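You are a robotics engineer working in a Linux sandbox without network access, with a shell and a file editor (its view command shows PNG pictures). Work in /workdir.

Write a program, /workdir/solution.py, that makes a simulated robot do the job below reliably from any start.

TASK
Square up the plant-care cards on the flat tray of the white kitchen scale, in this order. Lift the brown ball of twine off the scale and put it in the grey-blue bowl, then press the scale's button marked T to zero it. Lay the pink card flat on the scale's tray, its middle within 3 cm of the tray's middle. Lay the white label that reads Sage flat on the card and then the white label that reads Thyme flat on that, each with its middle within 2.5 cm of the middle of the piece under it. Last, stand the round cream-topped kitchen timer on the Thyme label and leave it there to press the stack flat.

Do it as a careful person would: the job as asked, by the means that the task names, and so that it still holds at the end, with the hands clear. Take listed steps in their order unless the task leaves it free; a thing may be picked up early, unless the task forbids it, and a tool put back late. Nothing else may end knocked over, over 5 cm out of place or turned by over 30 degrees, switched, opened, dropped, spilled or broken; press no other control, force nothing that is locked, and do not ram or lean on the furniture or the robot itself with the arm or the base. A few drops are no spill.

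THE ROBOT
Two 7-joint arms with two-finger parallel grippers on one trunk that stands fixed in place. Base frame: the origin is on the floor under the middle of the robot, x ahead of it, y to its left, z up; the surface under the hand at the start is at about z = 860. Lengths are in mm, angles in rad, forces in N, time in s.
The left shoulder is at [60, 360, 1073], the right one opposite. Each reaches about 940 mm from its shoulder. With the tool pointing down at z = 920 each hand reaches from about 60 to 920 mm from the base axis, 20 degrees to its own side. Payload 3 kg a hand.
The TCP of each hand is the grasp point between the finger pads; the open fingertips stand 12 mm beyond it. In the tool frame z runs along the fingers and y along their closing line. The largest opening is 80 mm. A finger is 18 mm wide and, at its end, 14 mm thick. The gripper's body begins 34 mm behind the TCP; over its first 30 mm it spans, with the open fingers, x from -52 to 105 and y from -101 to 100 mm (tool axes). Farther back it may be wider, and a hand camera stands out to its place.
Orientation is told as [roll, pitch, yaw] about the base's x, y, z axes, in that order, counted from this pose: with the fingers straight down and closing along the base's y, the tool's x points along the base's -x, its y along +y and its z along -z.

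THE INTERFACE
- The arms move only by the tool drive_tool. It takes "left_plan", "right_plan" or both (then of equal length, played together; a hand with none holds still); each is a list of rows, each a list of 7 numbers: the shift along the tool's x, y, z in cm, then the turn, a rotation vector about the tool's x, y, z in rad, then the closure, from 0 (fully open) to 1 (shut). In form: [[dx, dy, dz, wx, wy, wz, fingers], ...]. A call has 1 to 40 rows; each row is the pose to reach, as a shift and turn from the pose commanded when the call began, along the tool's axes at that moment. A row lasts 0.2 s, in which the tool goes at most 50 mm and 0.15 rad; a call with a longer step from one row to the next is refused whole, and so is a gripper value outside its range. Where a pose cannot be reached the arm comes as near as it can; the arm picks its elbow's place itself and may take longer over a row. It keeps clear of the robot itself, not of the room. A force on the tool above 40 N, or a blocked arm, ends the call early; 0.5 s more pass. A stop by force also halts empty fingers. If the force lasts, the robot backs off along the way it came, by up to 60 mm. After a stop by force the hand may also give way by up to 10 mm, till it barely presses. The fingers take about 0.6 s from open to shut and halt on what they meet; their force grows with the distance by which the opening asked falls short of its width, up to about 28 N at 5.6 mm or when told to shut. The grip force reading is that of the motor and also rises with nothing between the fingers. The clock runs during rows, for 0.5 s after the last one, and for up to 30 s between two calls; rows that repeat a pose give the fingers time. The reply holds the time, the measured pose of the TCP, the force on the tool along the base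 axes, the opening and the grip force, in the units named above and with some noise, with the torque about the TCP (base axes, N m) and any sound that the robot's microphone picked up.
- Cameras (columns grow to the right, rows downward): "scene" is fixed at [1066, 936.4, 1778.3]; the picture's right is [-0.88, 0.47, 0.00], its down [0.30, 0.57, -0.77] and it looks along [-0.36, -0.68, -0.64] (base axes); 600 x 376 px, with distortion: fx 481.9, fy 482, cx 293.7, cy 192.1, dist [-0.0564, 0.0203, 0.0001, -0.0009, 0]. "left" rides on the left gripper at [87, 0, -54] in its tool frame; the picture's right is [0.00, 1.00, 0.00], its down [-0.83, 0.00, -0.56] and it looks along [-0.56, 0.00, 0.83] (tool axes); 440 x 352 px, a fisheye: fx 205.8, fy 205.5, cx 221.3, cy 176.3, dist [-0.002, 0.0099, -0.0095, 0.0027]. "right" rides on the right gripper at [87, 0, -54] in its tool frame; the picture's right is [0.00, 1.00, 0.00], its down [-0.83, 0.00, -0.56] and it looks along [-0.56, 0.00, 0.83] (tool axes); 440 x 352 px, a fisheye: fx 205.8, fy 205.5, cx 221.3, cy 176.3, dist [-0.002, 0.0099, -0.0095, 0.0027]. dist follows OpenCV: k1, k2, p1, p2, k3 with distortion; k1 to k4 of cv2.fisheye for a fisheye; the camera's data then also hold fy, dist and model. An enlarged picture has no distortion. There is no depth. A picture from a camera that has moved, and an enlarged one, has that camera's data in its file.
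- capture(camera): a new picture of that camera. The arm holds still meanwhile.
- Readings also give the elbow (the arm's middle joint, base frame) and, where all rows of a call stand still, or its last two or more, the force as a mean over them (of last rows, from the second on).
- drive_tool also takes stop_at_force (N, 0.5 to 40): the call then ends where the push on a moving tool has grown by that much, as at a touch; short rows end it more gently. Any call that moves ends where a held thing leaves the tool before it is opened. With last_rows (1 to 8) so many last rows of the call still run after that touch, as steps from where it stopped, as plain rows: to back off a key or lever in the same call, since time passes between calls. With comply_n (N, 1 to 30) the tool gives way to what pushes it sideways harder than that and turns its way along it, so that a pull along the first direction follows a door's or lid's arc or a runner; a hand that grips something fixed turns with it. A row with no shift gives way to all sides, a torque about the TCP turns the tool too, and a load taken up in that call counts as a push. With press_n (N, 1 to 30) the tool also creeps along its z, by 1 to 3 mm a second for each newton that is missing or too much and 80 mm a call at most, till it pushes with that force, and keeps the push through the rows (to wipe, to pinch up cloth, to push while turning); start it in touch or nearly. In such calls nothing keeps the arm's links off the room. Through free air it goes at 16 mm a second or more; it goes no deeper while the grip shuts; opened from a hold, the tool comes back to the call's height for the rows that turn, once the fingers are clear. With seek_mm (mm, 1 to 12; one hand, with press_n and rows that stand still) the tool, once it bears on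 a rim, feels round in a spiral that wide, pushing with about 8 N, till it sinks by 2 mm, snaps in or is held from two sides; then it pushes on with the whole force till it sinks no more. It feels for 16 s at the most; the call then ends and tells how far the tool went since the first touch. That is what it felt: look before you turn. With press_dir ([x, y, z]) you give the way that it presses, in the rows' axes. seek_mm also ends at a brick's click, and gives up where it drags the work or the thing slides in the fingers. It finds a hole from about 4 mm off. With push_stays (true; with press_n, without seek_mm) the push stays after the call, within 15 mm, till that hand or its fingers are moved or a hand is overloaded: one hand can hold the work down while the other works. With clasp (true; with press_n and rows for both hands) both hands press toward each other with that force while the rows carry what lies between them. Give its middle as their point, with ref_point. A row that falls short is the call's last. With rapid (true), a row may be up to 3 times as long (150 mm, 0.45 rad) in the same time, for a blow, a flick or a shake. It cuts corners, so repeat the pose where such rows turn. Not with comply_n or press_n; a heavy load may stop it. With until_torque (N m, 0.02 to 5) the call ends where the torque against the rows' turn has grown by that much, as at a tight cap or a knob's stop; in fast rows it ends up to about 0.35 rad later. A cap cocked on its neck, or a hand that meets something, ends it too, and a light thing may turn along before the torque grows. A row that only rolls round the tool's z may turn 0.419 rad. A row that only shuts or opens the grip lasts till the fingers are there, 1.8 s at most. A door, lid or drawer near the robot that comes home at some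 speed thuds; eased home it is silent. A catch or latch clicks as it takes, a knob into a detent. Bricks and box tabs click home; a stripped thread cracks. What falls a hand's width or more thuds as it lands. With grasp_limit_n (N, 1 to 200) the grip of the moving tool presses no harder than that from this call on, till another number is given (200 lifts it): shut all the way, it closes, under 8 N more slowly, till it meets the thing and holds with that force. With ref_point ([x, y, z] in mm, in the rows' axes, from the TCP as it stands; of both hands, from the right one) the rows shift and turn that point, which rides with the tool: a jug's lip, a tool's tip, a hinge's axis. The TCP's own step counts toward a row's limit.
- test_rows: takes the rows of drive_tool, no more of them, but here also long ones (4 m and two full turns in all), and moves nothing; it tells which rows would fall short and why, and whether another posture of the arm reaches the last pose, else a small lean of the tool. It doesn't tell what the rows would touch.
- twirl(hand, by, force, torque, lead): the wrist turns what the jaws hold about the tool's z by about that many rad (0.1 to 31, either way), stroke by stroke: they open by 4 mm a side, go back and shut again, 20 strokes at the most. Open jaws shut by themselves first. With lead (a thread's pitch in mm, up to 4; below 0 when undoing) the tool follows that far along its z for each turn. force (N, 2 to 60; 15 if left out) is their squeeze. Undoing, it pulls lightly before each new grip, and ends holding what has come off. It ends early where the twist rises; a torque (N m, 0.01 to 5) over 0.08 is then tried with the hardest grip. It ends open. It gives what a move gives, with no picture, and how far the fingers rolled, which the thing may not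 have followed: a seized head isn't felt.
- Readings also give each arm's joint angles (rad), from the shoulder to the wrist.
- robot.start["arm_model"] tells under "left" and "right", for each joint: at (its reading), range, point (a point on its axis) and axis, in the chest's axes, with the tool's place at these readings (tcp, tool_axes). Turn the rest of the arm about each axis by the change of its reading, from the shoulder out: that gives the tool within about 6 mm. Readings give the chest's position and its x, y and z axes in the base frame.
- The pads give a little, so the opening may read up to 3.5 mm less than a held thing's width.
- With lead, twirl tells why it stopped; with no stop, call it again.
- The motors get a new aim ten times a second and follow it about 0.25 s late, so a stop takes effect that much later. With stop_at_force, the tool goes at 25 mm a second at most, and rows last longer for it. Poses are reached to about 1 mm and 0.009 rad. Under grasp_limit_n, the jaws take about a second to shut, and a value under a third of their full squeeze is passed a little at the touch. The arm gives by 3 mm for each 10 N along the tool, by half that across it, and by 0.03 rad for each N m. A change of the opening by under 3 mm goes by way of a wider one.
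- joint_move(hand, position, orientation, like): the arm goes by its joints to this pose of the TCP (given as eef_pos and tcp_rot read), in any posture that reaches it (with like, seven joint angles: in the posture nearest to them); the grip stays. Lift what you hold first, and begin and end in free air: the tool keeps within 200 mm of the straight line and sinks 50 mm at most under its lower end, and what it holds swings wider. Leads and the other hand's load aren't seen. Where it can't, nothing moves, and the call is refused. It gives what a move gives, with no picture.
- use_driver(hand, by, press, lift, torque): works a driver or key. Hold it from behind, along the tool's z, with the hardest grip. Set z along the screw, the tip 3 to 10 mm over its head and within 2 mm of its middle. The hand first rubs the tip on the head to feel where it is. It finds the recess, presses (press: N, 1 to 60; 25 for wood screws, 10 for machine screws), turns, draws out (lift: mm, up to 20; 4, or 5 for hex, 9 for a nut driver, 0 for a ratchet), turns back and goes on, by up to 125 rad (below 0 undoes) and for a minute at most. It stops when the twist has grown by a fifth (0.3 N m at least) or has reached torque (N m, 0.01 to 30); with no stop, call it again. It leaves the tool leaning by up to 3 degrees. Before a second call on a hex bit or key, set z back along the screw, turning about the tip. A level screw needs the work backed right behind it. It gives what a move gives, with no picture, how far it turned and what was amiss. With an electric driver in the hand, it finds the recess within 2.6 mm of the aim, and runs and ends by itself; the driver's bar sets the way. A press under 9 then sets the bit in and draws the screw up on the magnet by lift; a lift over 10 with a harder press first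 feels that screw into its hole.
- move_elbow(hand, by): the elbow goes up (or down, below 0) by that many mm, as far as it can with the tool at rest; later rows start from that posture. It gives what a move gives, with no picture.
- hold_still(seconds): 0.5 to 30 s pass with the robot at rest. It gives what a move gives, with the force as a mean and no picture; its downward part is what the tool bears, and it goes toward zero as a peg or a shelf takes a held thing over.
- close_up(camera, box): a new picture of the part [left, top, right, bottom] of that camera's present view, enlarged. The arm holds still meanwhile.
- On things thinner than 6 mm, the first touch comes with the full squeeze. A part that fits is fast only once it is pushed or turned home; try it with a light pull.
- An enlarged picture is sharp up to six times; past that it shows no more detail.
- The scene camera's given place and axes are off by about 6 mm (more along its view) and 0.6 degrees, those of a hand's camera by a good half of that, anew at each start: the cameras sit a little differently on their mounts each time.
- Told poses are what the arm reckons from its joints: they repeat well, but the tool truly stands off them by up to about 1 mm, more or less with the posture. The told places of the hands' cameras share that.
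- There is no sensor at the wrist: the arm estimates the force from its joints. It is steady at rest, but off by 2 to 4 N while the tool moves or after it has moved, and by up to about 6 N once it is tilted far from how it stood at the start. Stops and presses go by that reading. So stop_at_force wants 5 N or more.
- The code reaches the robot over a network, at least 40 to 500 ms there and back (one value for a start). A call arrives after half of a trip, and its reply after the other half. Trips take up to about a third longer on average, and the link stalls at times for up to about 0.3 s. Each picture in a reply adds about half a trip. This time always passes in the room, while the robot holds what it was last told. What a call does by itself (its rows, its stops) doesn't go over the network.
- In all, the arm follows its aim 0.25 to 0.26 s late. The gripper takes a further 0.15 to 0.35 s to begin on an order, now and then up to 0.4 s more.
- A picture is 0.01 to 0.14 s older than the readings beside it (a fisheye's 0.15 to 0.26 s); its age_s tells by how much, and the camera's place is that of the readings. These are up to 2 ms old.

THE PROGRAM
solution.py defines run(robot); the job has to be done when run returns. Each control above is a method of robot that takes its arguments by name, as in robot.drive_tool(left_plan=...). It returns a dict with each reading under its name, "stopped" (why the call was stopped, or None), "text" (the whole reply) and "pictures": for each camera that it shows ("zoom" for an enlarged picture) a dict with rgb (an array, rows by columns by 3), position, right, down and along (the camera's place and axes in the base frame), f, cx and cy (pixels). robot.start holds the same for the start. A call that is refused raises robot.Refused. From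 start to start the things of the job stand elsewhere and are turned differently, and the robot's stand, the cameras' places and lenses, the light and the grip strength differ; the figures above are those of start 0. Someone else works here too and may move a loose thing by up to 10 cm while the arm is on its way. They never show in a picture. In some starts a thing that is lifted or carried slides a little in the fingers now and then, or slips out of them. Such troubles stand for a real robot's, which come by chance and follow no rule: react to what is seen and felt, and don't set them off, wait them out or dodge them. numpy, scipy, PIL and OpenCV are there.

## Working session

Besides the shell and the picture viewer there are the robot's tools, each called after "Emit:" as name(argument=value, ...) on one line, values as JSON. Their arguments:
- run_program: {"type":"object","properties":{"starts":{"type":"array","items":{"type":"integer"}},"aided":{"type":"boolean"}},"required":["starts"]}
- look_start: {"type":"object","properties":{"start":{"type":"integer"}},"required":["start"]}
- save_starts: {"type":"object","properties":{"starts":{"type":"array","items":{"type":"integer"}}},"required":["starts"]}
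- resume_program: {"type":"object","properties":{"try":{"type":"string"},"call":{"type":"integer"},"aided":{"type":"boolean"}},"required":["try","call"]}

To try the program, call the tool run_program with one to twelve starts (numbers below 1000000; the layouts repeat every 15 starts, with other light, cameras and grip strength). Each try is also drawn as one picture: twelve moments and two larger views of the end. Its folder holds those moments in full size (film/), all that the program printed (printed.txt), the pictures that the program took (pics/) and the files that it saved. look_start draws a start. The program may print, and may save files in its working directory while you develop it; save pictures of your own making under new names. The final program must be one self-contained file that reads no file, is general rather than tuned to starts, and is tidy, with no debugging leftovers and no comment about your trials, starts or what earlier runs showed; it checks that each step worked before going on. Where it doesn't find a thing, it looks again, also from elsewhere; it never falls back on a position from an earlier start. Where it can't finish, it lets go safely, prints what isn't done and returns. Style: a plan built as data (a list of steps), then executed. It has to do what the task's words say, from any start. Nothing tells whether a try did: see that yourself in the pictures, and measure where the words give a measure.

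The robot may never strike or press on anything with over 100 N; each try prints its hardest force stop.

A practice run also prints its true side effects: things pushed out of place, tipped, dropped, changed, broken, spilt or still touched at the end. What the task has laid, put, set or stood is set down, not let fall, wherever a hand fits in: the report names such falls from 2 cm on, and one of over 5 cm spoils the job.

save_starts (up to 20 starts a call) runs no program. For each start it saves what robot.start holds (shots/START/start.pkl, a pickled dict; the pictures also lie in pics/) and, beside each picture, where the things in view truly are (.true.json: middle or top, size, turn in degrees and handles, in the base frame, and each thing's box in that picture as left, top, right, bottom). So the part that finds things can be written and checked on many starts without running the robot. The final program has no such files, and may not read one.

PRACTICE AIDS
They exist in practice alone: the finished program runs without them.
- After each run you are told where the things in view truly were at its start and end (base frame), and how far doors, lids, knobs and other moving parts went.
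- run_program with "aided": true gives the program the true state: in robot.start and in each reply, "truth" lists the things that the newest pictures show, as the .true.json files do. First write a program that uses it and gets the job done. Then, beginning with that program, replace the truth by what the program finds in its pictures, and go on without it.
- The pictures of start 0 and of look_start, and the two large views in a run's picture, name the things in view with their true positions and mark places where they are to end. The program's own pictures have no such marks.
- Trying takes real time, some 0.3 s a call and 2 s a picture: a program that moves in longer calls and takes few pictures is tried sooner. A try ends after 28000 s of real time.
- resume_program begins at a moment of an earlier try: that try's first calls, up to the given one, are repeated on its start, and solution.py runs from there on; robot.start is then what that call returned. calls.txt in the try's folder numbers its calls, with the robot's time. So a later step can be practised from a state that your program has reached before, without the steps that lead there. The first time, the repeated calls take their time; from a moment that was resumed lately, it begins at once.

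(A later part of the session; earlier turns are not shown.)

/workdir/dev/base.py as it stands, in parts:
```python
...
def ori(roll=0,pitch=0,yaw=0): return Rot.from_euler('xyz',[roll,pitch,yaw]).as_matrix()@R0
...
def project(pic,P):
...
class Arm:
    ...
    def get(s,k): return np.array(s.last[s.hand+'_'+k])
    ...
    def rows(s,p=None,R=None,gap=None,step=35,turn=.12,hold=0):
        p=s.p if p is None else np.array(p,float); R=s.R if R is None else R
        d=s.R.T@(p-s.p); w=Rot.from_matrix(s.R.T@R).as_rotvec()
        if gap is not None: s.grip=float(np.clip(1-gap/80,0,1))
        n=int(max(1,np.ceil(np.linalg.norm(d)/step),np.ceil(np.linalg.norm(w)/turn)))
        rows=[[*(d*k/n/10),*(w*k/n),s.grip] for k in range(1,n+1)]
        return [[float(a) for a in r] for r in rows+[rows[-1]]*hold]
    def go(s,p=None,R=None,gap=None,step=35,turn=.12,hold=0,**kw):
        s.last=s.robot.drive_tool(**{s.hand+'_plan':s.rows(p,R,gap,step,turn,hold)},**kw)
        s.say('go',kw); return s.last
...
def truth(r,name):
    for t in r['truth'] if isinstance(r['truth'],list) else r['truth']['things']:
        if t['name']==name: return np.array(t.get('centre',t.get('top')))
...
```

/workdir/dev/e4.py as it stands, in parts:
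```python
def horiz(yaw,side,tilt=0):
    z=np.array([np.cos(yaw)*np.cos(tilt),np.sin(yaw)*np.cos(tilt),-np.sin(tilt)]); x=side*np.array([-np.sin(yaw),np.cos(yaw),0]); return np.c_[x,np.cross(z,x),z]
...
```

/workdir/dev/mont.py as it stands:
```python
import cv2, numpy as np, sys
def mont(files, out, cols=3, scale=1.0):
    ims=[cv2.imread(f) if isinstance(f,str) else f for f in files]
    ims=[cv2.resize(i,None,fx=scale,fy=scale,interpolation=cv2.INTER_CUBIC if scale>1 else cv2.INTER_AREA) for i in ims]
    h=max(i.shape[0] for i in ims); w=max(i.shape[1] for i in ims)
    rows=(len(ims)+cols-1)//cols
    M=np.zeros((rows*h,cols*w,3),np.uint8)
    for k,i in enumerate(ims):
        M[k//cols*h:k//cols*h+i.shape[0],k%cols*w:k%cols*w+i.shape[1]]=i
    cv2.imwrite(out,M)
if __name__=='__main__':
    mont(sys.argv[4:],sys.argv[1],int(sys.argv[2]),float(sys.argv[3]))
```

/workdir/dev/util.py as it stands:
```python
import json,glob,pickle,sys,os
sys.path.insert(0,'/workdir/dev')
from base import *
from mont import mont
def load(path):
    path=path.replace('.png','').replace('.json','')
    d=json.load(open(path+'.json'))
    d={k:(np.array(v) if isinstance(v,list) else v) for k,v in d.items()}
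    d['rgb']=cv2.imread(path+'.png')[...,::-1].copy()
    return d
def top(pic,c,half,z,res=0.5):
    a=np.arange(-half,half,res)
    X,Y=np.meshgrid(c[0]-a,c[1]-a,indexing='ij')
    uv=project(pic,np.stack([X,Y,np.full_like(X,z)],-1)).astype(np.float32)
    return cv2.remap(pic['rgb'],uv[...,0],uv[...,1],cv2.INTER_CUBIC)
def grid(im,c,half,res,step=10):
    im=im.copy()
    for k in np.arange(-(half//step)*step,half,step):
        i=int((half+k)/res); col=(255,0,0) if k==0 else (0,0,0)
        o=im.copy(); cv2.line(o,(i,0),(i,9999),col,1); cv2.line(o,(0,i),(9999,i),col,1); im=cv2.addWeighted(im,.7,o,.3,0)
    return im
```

```bash
cd /workdir
cat > dev/e6.py <<'E'
def both(robot,L,A,pl,Rl,pr,Rr):
    a=L.rows(pl,Rl); b=A.rows(pr,Rr); n=max(len(a),len(b))+1
    a+=a[-1:]*(n-len(a)); b+=b[-1:]*(n-len(b))
    L.last=A.last=robot.drive_tool(left_plan=a,right_plan=b)
def zoom(robot,A,P,rad):
    pic=robot.capture(camera=A.hand)['pictures'][A.hand]
    a=np.linspace(0,6.3,16); uv=project(pic,P+rad*np.c_[np.cos(a),np.sin(a),0*a])
    lo=np.maximum(uv.min(0),0); hi=np.minimum(uv.max(0),[440,352])
    robot.close_up(camera=A.hand,box=[int(lo[0]),int(lo[1]),int(hi[0]),int(hi[1])])
def run(robot):
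    import json
    L,A=Arm(robot,'left'),Arm(robot,'right')
    A.say=L.say=lambda *a:None
    S=robot.start
    for x,y,z,roll,pitch,yaw in [(580,260,1150,0,0,0),(670,260,1060,0,0,-1.0),(670,260,1060,0,0,1.0),(600,220,1010,0,.35,0),(640,200,1080,-.35,0,0)]:
        both(robot,L,A,[x,y,z],ori(roll,pitch,yaw),[x,-y,z],ori(-roll,pitch,-yaw))
        robot.capture(camera='left'); robot.capture(camera='right')
    both(robot,L,A,[560,300,1080],ori(),[520,-420,1100],ori())
    for H,n,z,rad in [(L,'thyme plant label',970,75),(L,'sage plant label',970,75),(L,'soaking bowl',1040,110),(L,'ball of twine',1010,60),(A,'kitchen scale',1060,150),(A,'index card',990,100),(A,'kitchen timer',990,55)]:
        c=truth(S,n)
        if c is None: print('not seen',n); continue
        if n=='kitchen scale': both(robot,L,A,[520,420,1100],ori(),[560,-250,1080],ori())
        H.go([c[0]-(20 if n in('soaking bowl','ball of twine','kitchen timer') else 0),c[1],z],ori(),hold=2); zoom(robot,H,c,rad)
    json.dump(S['truth'],open('truth.json','w'))
    json.dump(robot.capture(camera='scene')['truth'],open('truth_end.json','w'))
E
cat dev/base.py dev/e6.py > solution.py
```

```text
(no output)
```

Emit:
run_program(starts=[15,16,17,18,19,20,21,22], aided=true)

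```text
start 15: the program ran to its end; ended at 36 s after 39 calls; force stops 0; side effects: none; picture: runs/009_start15/film.png
truly, at the start (base frame, mm): ball of twine middle [710.0, -60.0, 913.0], turned -90.0 degrees; soaking bowl middle [805.0, 149.0, 890.0], turned -165.0 degrees; kitchen scale tare button middle [604.0, -115.0, 879.0], slid to -0.0 (shut 0.0, open 2.0); index card middle [695.0, -253.0, 861.0], turned 0.0 degrees; kitchen scale pan top [708.0, -60.0, 878.0], turned -90.0 degrees; sage plant label middle [605.0, 100.0, 861.0], turned 0.0 degrees; thyme plant label middle [691.0, 334.0, 861.0], turned 0.0 degrees; kitchen timer middle [809.0, -301.0, 877.0], turned 170.0 degrees; dial middle [809.0, -301.0, 908.0], turned to 0.0 degrees (shut 0.0, open 355.0); kitchen scale middle [690.0, -60.0, 869.0], turned -90.0 degrees
truly, at the end (base frame, mm): ball of twine middle [710.0, -60.0, 913.0], turned -90.0 degrees; soaking bowl middle [805.0, 149.0, 890.0], turned -165.0 degrees; kitchen scale tare button middle [604.0, -115.0, 879.0], slid to -0.0 (shut 0.0, open 2.0); index card middle [695.0, -253.0, 861.0], turned 0.0 degrees; kitchen scale pan top [708.0, -60.0, 878.0], turned -90.0 degrees; sage plant label middle [605.0, 100.0, 861.0], turned 0.0 degrees; thyme plant label middle [691.0, 334.0, 861.0], turned 0.0 degrees; kitchen timer middle [809.0, -301.0, 877.0], turned 170.0 degrees; dial middle [809.0, -301.0, 908.0], turned to 0.0 degrees (shut 0.0, open 355.0); mini pumpkin middle [911.0, -360.0, 893.0], turned -166.0 degrees; mini pumpkin middle [960.0, -190.0, 893.0], turned -27.0 degrees; mini pumpkin middle [1030.0, -309.0, 892.0], turned -125.0 degrees; kitchen scale middle [690.0, -60.0, 869.0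], turned -90.0 degrees; moss clump middle [1140.0, -191.0, 870.0]; moss clump middle [1163.0, -256.0, 874.0]; moss clump middle [1192.0, -177.0, 872.0]
truly, parts that move: kitchen scale tare button slides from 0 (shut) to 2 (open) mm: -0 at the start, -0 to -0 on the way, -0 at the end; dial turns from 0 (shut) to 355 (open) degrees: 0 at the start, 0 to 0 on the way, 0 at the end; wire vine sprig turns from 0 (shut) to 80 (open) degrees: 0 at the start, 0 to 0 on the way, 0 at the end; wire vine sprig turns from 0 (shut) to 80 (open) degrees: 0 at the start, 0 to 0 on the way, 0 at the end; wire vine sprig turns from 0 (shut) to 80 (open) degrees: 0 at the start, 0 to 0 on the way, 0 at the end; wire vine sprig turns from 0 (shut) to 80 (open) degrees: 0 at the start, 0 to 0 on the way, 0 at the end; wire vine sprig turns from 0 (shut) to 80 (open) degrees: 0 at the start, 0 to 0 on the way, 0 at the end; wire vine sprig turns from 0 (shut) to 80 (open) degrees: 0 at the start, 0 to 0 on the way, 0 at the end

start 16: the program ran to its end; ended at 55 s after 39 calls; force stops 0; side effects: none; picture: runs/009_start16/film.png
truly, at the start (base frame, mm): ball of twine middle [710.0, -10.0, 913.0], turned -90.0 degrees; soaking bowl middle [799.0, 206.0, 890.0], turned 106.0 degrees; kitchen scale tare button middle [604.0, -65.0, 879.0], slid to -0.0 (shut 0.0, open 2.0); index card middle [699.0, -213.0, 861.0], turned 0.0 degrees; kitchen scale pan top [708.0, -10.0, 878.0], turned -90.0 degrees; sage plant label middle [624.0, 252.0, 861.0], turned 0.0 degrees; thyme plant label middle [679.0, 410.0, 861.0], turned 0.0 degrees; kitchen timer middle [808.0, -243.0, 877.0], turned -126.0 degrees; kitchen scale middle [690.0, -10.0, 869.0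], turned -90.0 degrees; dial middle [808.0, -243.0, 908.0], turned to 0.0 degrees (shut 0.0, open 355.0)
truly, at the end (base frame, mm): ball of twine middle [710.0, -10.0, 913.0], turned -90.0 degrees; soaking bowl middle [799.0, 206.0, 890.0], turned 106.0 degrees; kitchen scale tare button middle [604.0, -65.0, 879.0], slid to -0.0 (shut 0.0, open 2.0); index card middle [699.0, -213.0, 861.0], turned 0.0 degrees; kitchen scale pan top [708.0, -10.0, 878.0], turned -90.0 degrees; sage plant label middle [624.0, 252.0, 861.0], turned 0.0 degrees; thyme plant label middle [679.0, 410.0, 861.0], turned 0.0 degrees; kitchen timer middle [808.0, -243.0, 877.0], turned -126.0 degrees; dial middle [808.0, -243.0, 908.0], turned to 0.0 degrees (shut 0.0, open 355.0); mini pumpkin middle [911.0, -310.0, 893.0], turned -166.0 degrees; mini pumpkin middle [960.0, -140.0, 893.0], turned -27.0 degrees; mini pumpkin middle [1030.0, -259.0, 892.0], turned -125.0 degrees; kitchen scale middle [690.0, -10.0, 869.0], turned -90.0 degrees; moss clump middle [1140.0, -141.0, 870.0]; moss clump middle [1163.0, -206.0, 874.0]; moss clump middle [1192.0, -126.0, 872.0]
truly, parts that move: kitchen scale tare button slides from 0 (shut) to 2 (open) mm: -0 at the start, -0 to -0 on the way, -0 at the end; dial turns from 0 (shut) to 355 (open) degrees: 0 at the start, 0 to 0 on the way, 0 at the end; wire vine sprig turns from 0 (shut) to 80 (open) degrees: 0 at the start, 0 to 0 on the way, 0 at the end; wire vine sprig turns from 0 (shut) to 80 (open) degrees: 0 at the start, 0 to 0 on the way, 0 at the end; wire vine sprig turns from 0 (shut) to 80 (open) degrees: 0 at the start, 0 to 0 on the way, 0 at the end; wire vine sprig turns from 0 (shut) to 80 (open) degrees: 0 at the start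, 0 to 0 on the way, 0 at the end; wire vine sprig turns from 0 (shut) to 80 (open) degrees: 0 at the start, 0 to 0 on the way, 0 at the end; wire vine sprig turns from 0 (shut) to 80 (open) degrees: 0 at the start, 0 to 0 on the way, 0 at the end

start 17: the program ran to its end; ended at 59 s after 39 calls; force stops 0; side effects: none; picture: runs/009_start17/film.png
truly, at the start (base frame, mm): ball of twine middle [710.0, -10.0, 913.0], turned -90.0 degrees; soaking bowl middle [787.0, 211.0, 890.0], turned 66.0 degrees; kitchen scale tare button middle [604.0, -65.0, 879.0], slid to -0.0 (shut 0.0, open 2.0); index card middle [615.0, -264.0, 861.0], turned 0.0 degrees; kitchen scale pan top [708.0, -10.0, 878.0], turned -90.0 degrees; sage plant label middle [602.0, 251.0, 861.0], turned 0.0 degrees; thyme plant label middle [657.0, 429.0, 861.0], turned 0.0 degrees; kitchen timer middle [718.0, -145.0, 877.0], turned 173.0 degrees; dial middle [718.0, -145.0, 908.0], turned to 0.0 degrees (shut 0.0, open 355.0); kitchen scale middle [690.0, -10.0, 869.0], turned -90.0 degrees
truly, at the end (base frame, mm): ball of twine middle [710.0, -10.0, 913.0], turned -90.0 degrees; soaking bowl middle [787.0, 211.0, 890.0], turned 66.0 degrees; kitchen scale tare button middle [604.0, -65.0, 879.0], slid to -0.0 (shut 0.0, open 2.0); index card middle [615.0, -264.0, 861.0], turned 0.0 degrees; kitchen scale pan top [708.0, -10.0, 878.0], turned -90.0 degrees; sage plant label middle [602.0, 251.0, 861.0], turned 0.0 degrees; thyme plant label middle [657.0, 429.0, 861.0], turned 0.0 degrees; kitchen timer middle [718.0, -145.0, 877.0], turned 173.0 degrees; dial middle [718.0, -145.0, 908.0], turned to 0.0 degrees (shut 0.0, open 355.0); kitchen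 scale middle [690.0, -10.0, 869.0], turned -90.0 degrees; mini pumpkin middle [960.0, -140.0, 893.0], turned -27.0 degrees; mini pumpkin middle [911.0, -310.0, 893.0], turned -166.0 degrees; mini pumpkin middle [1030.0, -259.0, 892.0], turned -125.0 degrees
truly, parts that move: kitchen scale tare button slides from 0 (shut) to 2 (open) mm: -0 at the start, -0 to -0 on the way, -0 at the end; dial turns from 0 (shut) to 355 (open) degrees: 0 at the start, 0 to 0 on the way, 0 at the end; wire vine sprig turns from 0 (shut) to 80 (open) degrees: 0 at the start, 0 to 0 on the way, 0 at the end; wire vine sprig turns from 0 (shut) to 80 (open) degrees: 0 at the start, 0 to 0 on the way, 0 at the end; wire vine sprig turns from 0 (shut) to 80 (open) degrees: 0 at the start, 0 to 0 on the way, 0 at the end; wire vine sprig turns from 0 (shut) to 80 (open) degrees: 0 at the start, 0 to 0 on the way, 0 at the end; wire vine sprig turns from 0 (shut) to 80 (open) degrees: 0 at the start, 0 to 0 on the way, 0 at the end; wire vine sprig turns from 0 (shut) to 80 (open) degrees: 0 at the start, 0 to 0 on the way, 0 at the end

start 18: the program ran to its end; ended at 50 s after 39 calls; force stops 0; side effects: none; picture: runs/009_start18/film.png
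truly, at the start (base frame, mm): ball of twine middle [710.0, -60.0, 913.0], turned -90.0 degrees; soaking bowl middle [799.0, 162.0, 890.0], turned 169.0 degrees; kitchen scale tare button middle [604.0, -115.0, 879.0], slid to -0.0 (shut 0.0, open 2.0); index card middle [633.0, -314.0, 861.0], turned 0.0 degrees; kitchen scale pan top [708.0, -60.0, 878.0], turned -90.0 degrees; sage plant label middle [624.0, 109.0, 861.0], turned 0.0 degrees; thyme plant label middle [676.0, 427.0, 861.0], turned 0.0 degrees; kitchen timer middle [787.0, -213.0, 877.0], turned 92.0 degrees; dial middle [787.0, -213.0, 908.0], turned to 0.0 degrees (shut 0.0, open 355.0); kitchen scale middle [690.0, -60.0, 869.0], turned -90.0 degrees
truly, at the end (base frame, mm): ball of twine middle [710.0, -60.0, 913.0], turned -90.0 degrees; soaking bowl middle [799.0, 162.0, 890.0], turned 169.0 degrees; kitchen scale tare button middle [604.0, -115.0, 879.0], slid to -0.0 (shut 0.0, open 2.0); index card middle [633.0, -314.0, 861.0], turned 0.0 degrees; kitchen scale pan top [708.0, -60.0, 878.0], turned -90.0 degrees; sage plant label middle [624.0, 109.0, 861.0], turned 0.0 degrees; thyme plant label middle [676.0, 427.0, 861.0], turned 0.0 degrees; kitchen timer middle [787.0, -213.0, 877.0], turned 92.0 degrees; dial middle [787.0, -213.0, 908.0], turned to 0.0 degrees (shut 0.0, open 355.0); kitchen scale middle [690.0, -60.0, 869.0], turned -90.0 degrees; mini pumpkin middle [960.0, -190.0, 893.0], turned -27.0 degrees; mini pumpkin middle [911.0, -360.0, 893.0], turned -166.0 degrees; mini pumpkin middle [1030.0, -309.0, 892.0], turned -125.0 degrees; moss clump middle [1140.0, -191.0, 870.0]; moss clump middle [1163.0, -256.0, 874.0]; moss clump middle [1192.0, -177.0, 872.0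]
truly, parts that move: kitchen scale tare button slides from 0 (shut) to 2 (open) mm: -0 at the start, -0 to -0 on the way, -0 at the end; dial turns from 0 (shut) to 355 (open) degrees: 0 at the start, 0 to 0 on the way, 0 at the end; wire vine sprig turns from 0 (shut) to 80 (open) degrees: 0 at the start, 0 to 0 on the way, 0 at the end; wire vine sprig turns from 0 (shut) to 80 (open) degrees: 0 at the start, 0 to 0 on the way, 0 at the end; wire vine sprig turns from 0 (shut) to 80 (open) degrees: 0 at the start, 0 to 0 on the way, 0 at the end; wire vine sprig turns from 0 (shut) to 80 (open) degrees: 0 at the start, 0 to 0 on the way, 0 at the end; wire vine sprig turns from 0 (shut) to 80 (open) degrees: 0 at the start, 0 to 0 on the way, 0 at the end; wire vine sprig turns from 0 (shut) to 80 (open) degrees: 0 at the start, 0 to 0 on the way, 0 at the end

start 19: the program ran to its end; ended at 46 s after 39 calls; force stops 0; side effects: none; picture: runs/009_start19/film.png
truly, at the start (base frame, mm): ball of twine middle [710.0, -110.0, 913.0], turned -90.0 degrees; soaking bowl middle [802.0, 122.0, 890.0], turned 1.0 degrees; kitchen scale tare button middle [604.0, -165.0, 879.0], slid to -0.0 (shut 0.0, open 2.0); index card middle [669.0, -347.0, 861.0], turned 0.0 degrees; kitchen scale pan top [708.0, -110.0, 878.0], turned -90.0 degrees; sage plant label middle [656.0, 98.0, 861.0], turned 0.0 degrees; thyme plant label middle [631.0, 424.0, 861.0], turned 0.0 degrees; kitchen timer middle [758.0, -244.0, 877.0], turned 11.0 degrees; dial middle [758.0, -244.0, 908.0], turned to 0.0 degrees (shut 0.0, open 355.0); kitchen scale middle [690.0, -110.0, 869.0], turned -90.0 degrees
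truly, at the end (base frame, mm): ball of twine middle [710.0, -110.0, 913.0], turned -90.0 degrees; soaking bowl middle [802.0, 122.0, 890.0], turned 1.0 degrees; kitchen scale tare button middle [604.0, -165.0, 879.0], slid to -0.0 (shut 0.0, open 2.0); index card middle [669.0, -347.0, 861.0], turned 0.0 degrees; kitchen scale pan top [708.0, -110.0, 878.0], turned -90.0 degrees; sage plant label middle [656.0, 98.0, 861.0], turned 0.0 degrees; thyme plant label middle [631.0, 424.0, 861.0], turned 0.0 degrees; kitchen timer middle [758.0, -244.0, 877.0], turned 11.0 degrees; dial middle [758.0, -244.0, 908.0], turned to 0.0 degrees (shut 0.0, open 355.0); kitchen scale middle [690.0, -110.0, 869.0], turned -90.0 degrees; mini pumpkin middle [960.0, -240.0, 893.0], turned -27.0 degrees; mini pumpkin middle [911.0, -410.0, 893.0], turned -166.0 degrees; mini pumpkin middle [1030.0, -359.0, 892.0], turned -125.0 degrees; moss clump middle [1140.0, -241.0, 870.0]; moss clump middle [1163.0, -306.0, 874.0]
truly, parts that move: kitchen scale tare button slides from 0 (shut) to 2 (open) mm: -0 at the start, -0 to -0 on the way, -0 at the end; dial turns from 0 (shut) to 355 (open) degrees: 0 at the start, 0 to 0 on the way, 0 at the end; wire vine sprig turns from 0 (shut) to 80 (open) degrees: 0 at the start, 0 to 0 on the way, 0 at the end; wire vine sprig turns from 0 (shut) to 80 (open) degrees: 0 at the start, 0 to 0 on the way, 0 at the end; wire vine sprig turns from 0 (shut) to 80 (open) degrees: 0 at the start, 0 to 0 on the way, 0 at the end; wire vine sprig turns from 0 (shut) to 80 (open) degrees: 0 at the start, 0 to 0 on the way, 0 at the end; wire vine sprig turns from 0 (shut) to 80 (open) degrees: 0 at the start, 0 to 0 on the way, 0 at the end; wire vine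 sprig turns from 0 (shut) to 80 (open) degrees: 0 at the start, 0 to 0 on the way, 0 at the end

start 20: the program ran to its end; ended at 38 s after 39 calls; force stops 0; side effects: none; picture: runs/009_start20/film.png
truly, at the start (base frame, mm): ball of twine middle [660.0, -60.0, 913.0], turned -90.0 degrees; soaking bowl middle [696.0, 177.0, 890.0], turned 16.0 degrees; kitchen scale tare button middle [554.0, -115.0, 879.0], slid to -0.0 (shut 0.0, open 2.0); index card middle [583.0, -267.0, 861.0], turned 0.0 degrees; kitchen scale pan top [658.0, -60.0, 878.0], turned -90.0 degrees; sage plant label middle [560.0, 121.0, 861.0], turned 0.0 degrees; thyme plant label middle [642.0, 455.0, 861.0], turned 0.0 degrees; kitchen timer middle [709.0, -266.0, 877.0], turned 146.0 degrees; dial middle [709.0, -266.0, 908.0], turned to 0.0 degrees (shut 0.0, open 355.0); kitchen scale middle [640.0, -60.0, 869.0], turned -90.0 degrees
truly, at the end (base frame, mm): ball of twine middle [660.0, -60.0, 913.0], turned -90.0 degrees; soaking bowl middle [696.0, 177.0, 890.0], turned 16.0 degrees; kitchen scale tare button middle [554.0, -115.0, 879.0], slid to -0.0 (shut 0.0, open 2.0); index card middle [583.0, -267.0, 861.0], turned 0.0 degrees; kitchen scale pan top [658.0, -60.0, 878.0], turned -90.0 degrees; sage plant label middle [560.0, 121.0, 861.0], turned 0.0 degrees; thyme plant label middle [642.0, 455.0, 861.0], turned 0.0 degrees; kitchen timer middle [709.0, -266.0, 877.0], turned 146.0 degrees; dial middle [709.0, -266.0, 908.0], turned to 0.0 degrees (shut 0.0, open 355.0); mini pumpkin middle [861.0, -360.0, 893.0], turned -166.0 degrees; kitchen scale middle [640.0, -60.0, 869.0], turned -90.0 degrees; mini pumpkin middle [910.0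, -190.0, 893.0], turned -27.0 degrees; mini pumpkin middle [980.0, -309.0, 892.0], turned -125.0 degrees; moss clump middle [1090.0, -191.0, 870.0]; moss clump middle [1113.0, -256.0, 874.0]
truly, parts that move: kitchen scale tare button slides from 0 (shut) to 2 (open) mm: -0 at the start, -0 to -0 on the way, -0 at the end; dial turns from 0 (shut) to 355 (open) degrees: 0 at the start, 0 to 0 on the way, 0 at the end; wire vine sprig turns from 0 (shut) to 80 (open) degrees: 0 at the start, 0 to 0 on the way, 0 at the end; wire vine sprig turns from 0 (shut) to 80 (open) degrees: 0 at the start, 0 to 0 on the way, 0 at the end; wire vine sprig turns from 0 (shut) to 80 (open) degrees: 0 at the start, 0 to 0 on the way, 0 at the end; wire vine sprig turns from 0 (shut) to 80 (open) degrees: 0 at the start, 0 to 0 on the way, 0 at the end; wire vine sprig turns from 0 (shut) to 80 (open) degrees: 0 at the start, 0 to 0 on the way, 0 at the end; wire vine sprig turns from 0 (shut) to 80 (open) degrees: 0 at the start, 0 to 0 on the way, 0 at the end

start 21: the program ran to its end; ended at 39 s after 39 calls; force stops 0; side effects: none; picture: runs/009_start21/film.png
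truly, at the start (base frame, mm): ball of twine middle [660.0, -60.0, 913.0], turned -90.0 degrees; soaking bowl middle [777.0, 158.0, 890.0], turned -8.0 degrees; kitchen scale tare button middle [554.0, -115.0, 879.0], slid to -0.0 (shut 0.0, open 2.0); index card middle [617.0, -260.0, 861.0], turned 0.0 degrees; kitchen scale pan top [658.0, -60.0, 878.0], turned -90.0 degrees; sage plant label middle [565.0, 198.0, 861.0], turned 0.0 degrees; thyme plant label middle [711.0, 375.0, 861.0], turned 0.0 degrees; kitchen timer middle [742.0, -310.0, 877.0], turned 46.0 degrees; dial middle [742.0, -310.0, 908.0], turned to 0.0 degrees (shut 0.0, open 355.0); kitchen scale middle [640.0, -60.0, 869.0], turned -90.0 degrees; mini pumpkin middle [861.0, -360.0, 893.0], turned -166.0 degrees; mini pumpkin middle [910.0, -190.0, 893.0], turned -27.0 degrees
truly, at the end (base frame, mm): ball of twine middle [660.0, -60.0, 913.0], turned -90.0 degrees; soaking bowl middle [777.0, 158.0, 890.0], turned -8.0 degrees; kitchen scale tare button middle [554.0, -115.0, 879.0], slid to -0.0 (shut 0.0, open 2.0); index card middle [617.0, -260.0, 861.0], turned 0.0 degrees; kitchen scale pan top [658.0, -60.0, 878.0], turned -90.0 degrees; sage plant label middle [565.0, 198.0, 861.0], turned 0.0 degrees; thyme plant label middle [711.0, 375.0, 861.0], turned 0.0 degrees; kitchen timer middle [742.0, -310.0, 877.0], turned 46.0 degrees; dial middle [742.0, -310.0, 908.0], turned to 0.0 degrees (shut 0.0, open 355.0); mini pumpkin middle [861.0, -360.0, 893.0], turned -166.0 degrees; mini pumpkin middle [910.0, -190.0, 893.0], turned -27.0 degrees; mini pumpkin middle [980.0, -309.0, 892.0], turned -125.0 degrees; kitchen scale middle [640.0, -60.0, 869.0], turned -90.0 degrees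; moss clump middle [1090.0, -191.0, 870.0]; moss clump middle [1113.0, -256.0, 874.0]
truly, parts that move: kitchen scale tare button slides from 0 (shut) to 2 (open) mm: -0 at the start, -0 to -0 on the way, -0 at the end; dial turns from 0 (shut) to 355 (open) degrees: 0 at the start, 0 to 0 on the way, 0 at the end; wire vine sprig turns from 0 (shut) to 80 (open) degrees: 0 at the start, 0 to 0 on the way, 0 at the end; wire vine sprig turns from 0 (shut) to 80 (open) degrees: 0 at the start, 0 to 0 on the way, 0 at the end; wire vine sprig turns from 0 (shut) to 80 (open) degrees: 0 at the start, 0 to 0 on the way, 0 at the end; wire vine sprig turns from 0 (shut) to 80 (open) degrees: 0 at the start, 0 to 0 on the way, 0 at the end; wire vine sprig turns from 0 (shut) to 80 (open) degrees: 0 at the start, 0 to 0 on the way, 0 at the end; wire vine sprig turns from 0 (shut) to 80 (open) degrees: 0 at the start, 0 to 0 on the way, 0 at the end

start 22: the program ran to its end; ended at 44 s after 39 calls; force stops 0; side effects: none; picture: runs/009_start22/film.png
truly, at the start (base frame, mm): ball of twine middle [710.0, -60.0, 913.0], turned -90.0 degrees; soaking bowl middle [764.0, 165.0, 890.0], turned 148.0 degrees; kitchen scale tare button middle [604.0, -115.0, 879.0], slid to -0.0 (shut 0.0, open 2.0); index card middle [673.0, -292.0, 861.0], turned 0.0 degrees; kitchen scale pan top [708.0, -60.0, 878.0], turned -90.0 degrees; sage plant label middle [616.0, 239.0, 861.0], turned 0.0 degrees; thyme plant label middle [699.0, 457.0, 861.0], turned 0.0 degrees; kitchen timer middle [802.0, -217.0, 877.0], turned 34.0 degrees; kitchen scale middle [690.0, -60.0, 869.0], turned -90.0 degrees; dial middle [802.0, -217.0, 908.0], turned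 to 0.0 degrees (shut 0.0, open 355.0)
truly, at the end (base frame, mm): ball of twine middle [710.0, -60.0, 913.0], turned -90.0 degrees; soaking bowl middle [764.0, 165.0, 890.0], turned 148.0 degrees; kitchen scale tare button middle [604.0, -115.0, 879.0], slid to -0.0 (shut 0.0, open 2.0); index card middle [673.0, -292.0, 861.0], turned 0.0 degrees; kitchen scale pan top [708.0, -60.0, 878.0], turned -90.0 degrees; sage plant label middle [616.0, 239.0, 861.0], turned 0.0 degrees; thyme plant label middle [699.0, 457.0, 861.0], turned 0.0 degrees; kitchen timer middle [802.0, -217.0, 877.0], turned 34.0 degrees; dial middle [802.0, -217.0, 908.0], turned to 0.0 degrees (shut 0.0, open 355.0); mini pumpkin middle [960.0, -190.0, 893.0], turned -27.0 degrees; kitchen scale middle [690.0, -60.0, 869.0], turned -90.0 degrees; mini pumpkin middle [911.0, -360.0, 893.0], turned -166.0 degrees; mini pumpkin middle [1030.0, -309.0, 892.0], turned -125.0 degrees; moss clump middle [1140.0, -191.0, 870.0]; moss clump middle [1163.0, -256.0, 874.0]; moss clump middle [1192.0, -177.0, 872.0]
truly, parts that move: kitchen scale tare button slides from 0 (shut) to 2 (open) mm: -0 at the start, -0 to -0 on the way, -0 at the end; dial turns from 0 (shut) to 355 (open) degrees: 0 at the start, 0 to 0 on the way, 0 at the end; wire vine sprig turns from 0 (shut) to 80 (open) degrees: 0 at the start, 0 to 0 on the way, 0 at the end; wire vine sprig turns from 0 (shut) to 80 (open) degrees: 0 at the start, 0 to 0 on the way, 0 at the end; wire vine sprig turns from 0 (shut) to 80 (open) degrees: 0 at the start, 0 to 0 on the way, 0 at the end; wire vine sprig turns from 0 (shut) to 80 (open) degrees: 0 at the start, 0 to 0 on the way, 0 at the end; wire vine sprig turns from 0 (shut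) to 80 (open) degrees: 0 at the start, 0 to 0 on the way, 0 at the end; wire vine sprig turns from 0 (shut) to 80 (open) degrees: 0 at the start, 0 to 0 on the way, 0 at the end
```

```bash
cd /workdir; ls runs/009_start19/pics/*.png | xargs -n1 basename | tr '\n' ' '; cd runs/009_start19/pics; python3 /workdir/dev/mont.py /workdir/dev/m1.png 5 0.8 $(ls *_left.png | sed -n 2,6p) $(ls *_right.png | sed -n 2,6p) $(ls *zoom.png)
```

```text
000_left.png 000_right.png 000_scene.png 002_left.png 003_right.png 005_left.png 007_right.png 009_left.png 010_right.png 013_left.png 014_right.png 017_left.png 018_right.png 022_left.png 023_zoom.png 025_left.png 026_zoom.png 029_left.png 030_zoom.png 032_left.png 033_zoom.png 037_right.png 038_zoom.png 041_right.png 042_zoom.png 044_right.png 045_zoom.png 046_scene.png 
```

View /workdir/dev/m1.png

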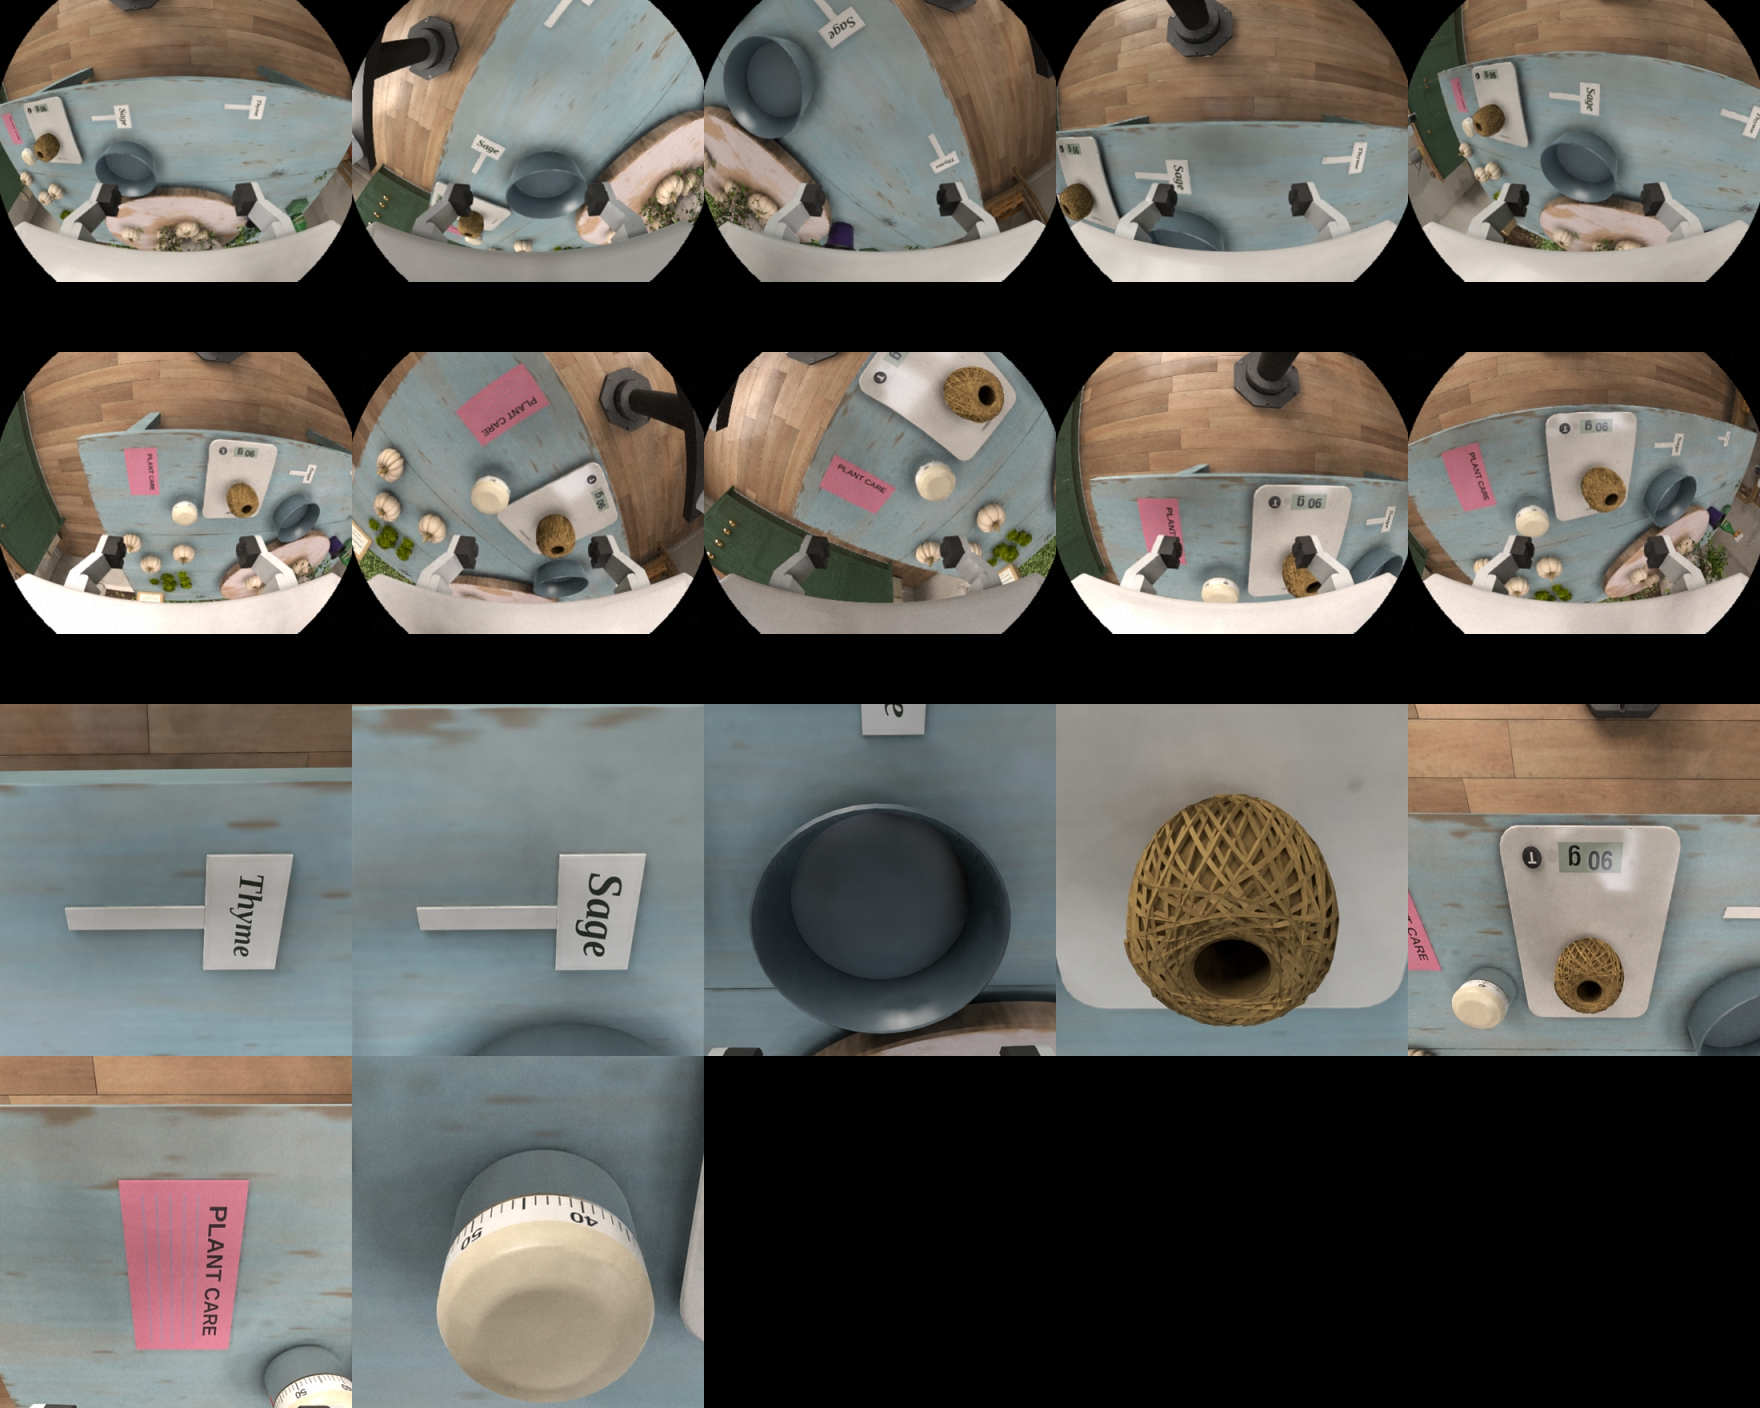

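```bash
cd /workdir; mkdir -p src; cat > src/a_view.py <<'E'
import cv2
import numpy as np
from scipy.optimize import least_squares
from scipy.spatial.transform import Rotation

NOMINAL_TABLE = 860.0


# ---------------------------------------------------------------- pictures

class View:
    """A hand-camera picture whose camera pose is corrected for its mount."""

    def __init__(self, picture, mount=np.zeros(6)):
        self.picture = picture
        axes = np.array([picture[k] for k in ("right", "down", "along")], float).T
        self.position = np.array(picture["position"], float) + axes @ mount[:3]
        self.axes = axes @ Rotation.from_rotvec(mount[3:]).as_matrix()
        self.focal = np.array([picture["f"], picture.get("fy", picture["f"])])
        self.centre = np.array([picture["cx"], picture["cy"]])
        self.fisheye = picture.get("model") == "fisheye"
        self.rgb = np.asarray(picture["rgb"], np.float32)

    def project(self, points):
        """Pixels of base-frame points, and which are in view above the fingers."""
        local = (np.asarray(points, float) - self.position) @ self.axes
        flat, depth = local[..., :2], local[..., 2]
        radius = np.linalg.norm(flat, axis=-1) + 1e-9
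        angle = np.arctan2(radius, depth)
        if self.fisheye:
            bend = np.polyval([*self.picture["dist"][::-1], 1.0], angle ** 2)
            scale = angle * bend / radius
        else:
            scale = 1.0 / np.maximum(depth, 1e-3)
        pixels = self.centre + self.focal * flat * scale[..., None]
        inside = np.all((pixels > 1) & (pixels < np.array(self.rgb.shape[1::-1]) - 2), axis=-1)
        return pixels, inside & (angle < 1.03) & (local[..., 1] < 0.26 * depth)

    def sample(self, points):
        """Colours at a 2-D array of points, and which of them are seen."""
        pixels, seen = self.project(points)
        pixels = pixels.clip(-1e4, 1e4).astype(np.float32)
        colours = cv2.remap(self.rgb, pixels[..., 0], pixels[..., 1], cv2.INTER_LINEAR,
                            borderMode=cv2.BORDER_REPLICATE)
        return colours, seen


def grid(centre, half, z, step):
    """Points of a level square; rows run along x and columns along y."""
    offsets = np.arange(-half, half + step / 2, step)
    x, y = np.meshgrid(centre[0] + offsets, centre[1] + offsets, indexing="ij")
    return np.stack([x, y, np.full_like(x, z)], axis=-1)


def match_patches(first, second, half=10, reach=12):
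    """Cells of the same spots of texture in two top-down (image, seen) pairs."""
    margin = half + reach
    common = cv2.erode((first[1] & second[1]).astype(np.uint8), np.ones((2 * half + 5,) * 2),
                       borderValue=0)
    common[:margin] = common[-margin:] = common[:, :margin] = common[:, -margin:] = 0
    corners = cv2.goodFeaturesToTrack(first[0], 150, 0.002, 9, mask=common, blockSize=7)
    for col, row in [] if corners is None else corners[:, 0].astype(int):
        patch = first[0][row - half:row + half + 1, col - half:col + half + 1]
        area = second[0][row - margin:row + margin + 1, col - margin:col + margin + 1]
        score = cv2.matchTemplate(area, patch, cv2.TM_CCOEFF_NORMED)
        i, j = np.unravel_index(score.argmax(), score.shape)
        if score[i, j] > 0.75 and 0 < i < 2 * reach and 0 < j < 2 * reach:
            shift = [0.5 * (a - c) / (a - 2 * b + c - 1e-9)
                     for a, b, c in (score[i - 1:i + 2, j], score[i, j - 1:j + 2])]
            yield (row, col), (row + i - reach + shift[0], col + j - reach + shift[1])


def calibrate(pictures, centre, table):
    """The mount error of a hand camera that makes its views of the table agree."""
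    step, half = 1.5, 330
    points = grid(centre, half, table, step)
    views = [View(picture) for picture in pictures]
    maps = []
    for view in views:
        colours, seen = view.sample(points)
        light = np.log(colours[..., 1] + colours[..., 2] + 20)
        maps.append((cv2.GaussianBlur(light, (0, 0), 0.8) - cv2.GaussianBlur(light, (0, 0), 6), seen))
    which, rays = [], []
    for a in range(len(views)):
        for b in range(a):
            for cells in match_patches(maps[a], maps[b]):
                spots = points[0, 0] + step * np.c_[np.array(cells), [0, 0]]
                which.append((a, b))
                rays.append([(spot - views[k].position) @ views[k].axes
                             for k, spot in zip((a, b), spots)])
    if len(which) < 40:
        return None
    which, rays = np.array(which), np.array(rays)
    axes = np.array([view.axes for view in views])[which]
    places = np.array([view.position for view in views])[which]
    spread = np.array([4, 4, 5, 0.006, 0.006, 0.006, 2])

    def misfit(x):
        shift, turn, rise = np.split(x * spread, [3, 6])
        origins = places + axes @ shift
        along = np.einsum("nkij,nkj->nki", axes, rays @ Rotation.from_rotvec(turn).as_matrix().T)
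        hits = origins + along * ((table + rise - origins[..., 2]) / along[..., 2])[..., None]
        return np.r_[(hits[:, 0] - hits[:, 1])[:, :2].ravel(), 0.5 * x]

    x = np.zeros(7)
    for tolerance in (4.0, 1.5, 0.5):
        x = least_squares(misfit, x, loss="cauchy", f_scale=tolerance).x
    calibrate.info = (len(which), np.median(np.abs(misfit(x))))
    return x * spread
E
cat > dev/v1.py <<'E'
from util import *
import time
exec(open('/workdir/src/a_view.py').read())
np.set_printoptions(precision=2,suppress=True,linewidth=200)
M={}
for d in sorted(glob.glob('/workdir/runs/009_*')):
    for h,s in (('left',1),('right',-1)):
        pics=[load(f) for f in sorted(glob.glob(d+f'/pics/*_{h}.png'))[1:6]]
        t=time.time(); m=calibrate(pics,(680,s*240),860.); M[d,h]=m
        print(d[-7:],h,m[:3],np.degrees(m[3:6]),m[6:],calibrate.info,round(time.time()-t,1))
pickle.dump(M,open('/workdir/dev/mounts.pkl','wb'))
E
cd dev; python3 v1.py
```

```text
start15 left [ 1.95  3.29 -0.03] [ 0.4   0.03 -0.2 ] [3.38] (671, np.float64(1.5842411708181316)) 0.2
start15 right [ 3.01  2.63 -1.54] [-0.16 -0.21  0.29] [0.29] (687, np.float64(0.8306585417184351)) 0.2
start16 left [-1.48  0.91  0.4 ] [0.11 0.43 0.26] [3.46] (663, np.float64(1.6270120504657228)) 0.2
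start16 right [ 0.38  0.41 -7.91] [ 0.04  0.26 -0.03] [0.72] (641, np.float64(0.6115482102474061)) 0.2
start17 left [ 1.22  0.56 -3.05] [-0.34 -0.17 -0.37] [3.42] (623, np.float64(1.7413741847082065)) 0.2
start17 right [0.24 3.19 2.21] [0.24 0.05 0.2 ] [0.08] (732, np.float64(0.6895622281132887)) 0.2
start18 left [-2.09 -0.82 -1.88] [-0.22 -0.14  0.15] [3.56] (583, np.float64(1.6333373306115675)) 0.2
start18 right [-2.32 -0.87  2.77] [-0.42  0.47 -0.03] [-1.01] (672, np.float64(0.6733220233932116)) 0.2
start19 left [ 0.85  2.51 -3.6 ] [0.04 0.03 0.41] [4.51] (545, np.float64(1.1669295778779087)) 0.2
start19 right [-2.83  0.2  -5.52] [-0.03 -0.02 -0.3 ] [-0.12] (639, np.float64(1.081316008097815)) 0.2
start20 left [ 0.05 -0.44  2.49] [-0.24 -0.16 -0.14] [3.47] (737, np.float64(1.6792159310349177)) 0.2
start20 right [ 3.24  0.17 -2.66] [-0.27 -0.09  0.29] [-0.78] (836, np.float64(0.7567436857086705)) 0.2
start21 left [ 2.41 -0.71  0.99] [-0.14  0.12  0.35] [3.07] (742, np.float64(0.8776820888966768)) 0.2
start21 right [1.56 1.16 3.66] [-0.24  0.03  0.12] [-0.97] (809, np.float64(0.7193873305265015)) 0.2
start22 left [-3.12  0.16  1.  ] [ 0.16 -0.08  0.04] [2.11] (596, np.float64(1.5834598414307948)) 0.2
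start22 right [ 1.06 -5.26  3.48] [ 0.02 -0.07 -0.08] [0.42] (744, np.float64(0.7576427088891364)) 0.2
```

```bash
cd /workdir/dev; cat > v2.py <<'E'
from util import *
src=open('/workdir/src/a_view.py').read().replace("    return x * spread","    calibrate.dbg=(maps,places+np.einsum('nkij,nkj->nki',axes,rays),misfit(x)[:-7].reshape(-1,2),points,which)\n    return x * spread")
exec(src)
ims=[]
d='/workdir/runs/009_start16'
for h,s in (('left',1),('right',-1)):
    pics=[load(f) for f in sorted(glob.glob(d+f'/pics/*_{h}.png'))[1:6]]
    m=calibrate(pics,(680,s*240),860.)
    maps,sp,res,pts,which=calibrate.dbg
    im=cv2.resize(View(pics[0]).sample(pts)[0].astype(np.uint8)[...,::-1],None,fx=1.8,fy=1.8)
    for p,r in zip(sp[:,0],res):
        c=((p-pts[0,0])[:2]/1.5*1.8)[::-1].astype(int); e=np.hypot(*r)
        cv2.circle(im,tuple(map(int,c)),2,(0,255,0) if e<.8 else (0,255,255) if e<2 else (0,0,255),-1)
    ims.append(im)
    for a in range(5):
        print(h,[ (int((k:=(which[:,0]==a)&(which[:,1]==b)).sum()),np.median(res[k],0).round(1).tolist()) for b in range(a)])
mont(ims,'m1.png',2,1)
E
python3 v2.py
```

```text
left []
left [(53, [1.0, -0.2])]
left [(68, [0.1, 0.7]), (60, [-0.0, 0.5])]
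left [(53, [1.3, 0.4]), (31, [-3.3, 0.5]), (51, [-1.6, 0.2])]
left [(93, [0.4, 0.3]), (71, [-0.5, 0.7]), (97, [-0.1, 0.1]), (86, [1.2, 0.5])]
right []
right [(69, [0.0, 0.5])]
right [(64, [-0.1, -0.1]), (77, [-0.0, -0.2])]
right [(44, [0.2, 0.5]), (18, [0.2, -1.8]), (40, [-0.1, -1.2])]
right [(91, [0.2, 0.3]), (75, [0.1, -0.3]), (97, [-0.0, -0.0]), (66, [0.6, -0.5])]
```

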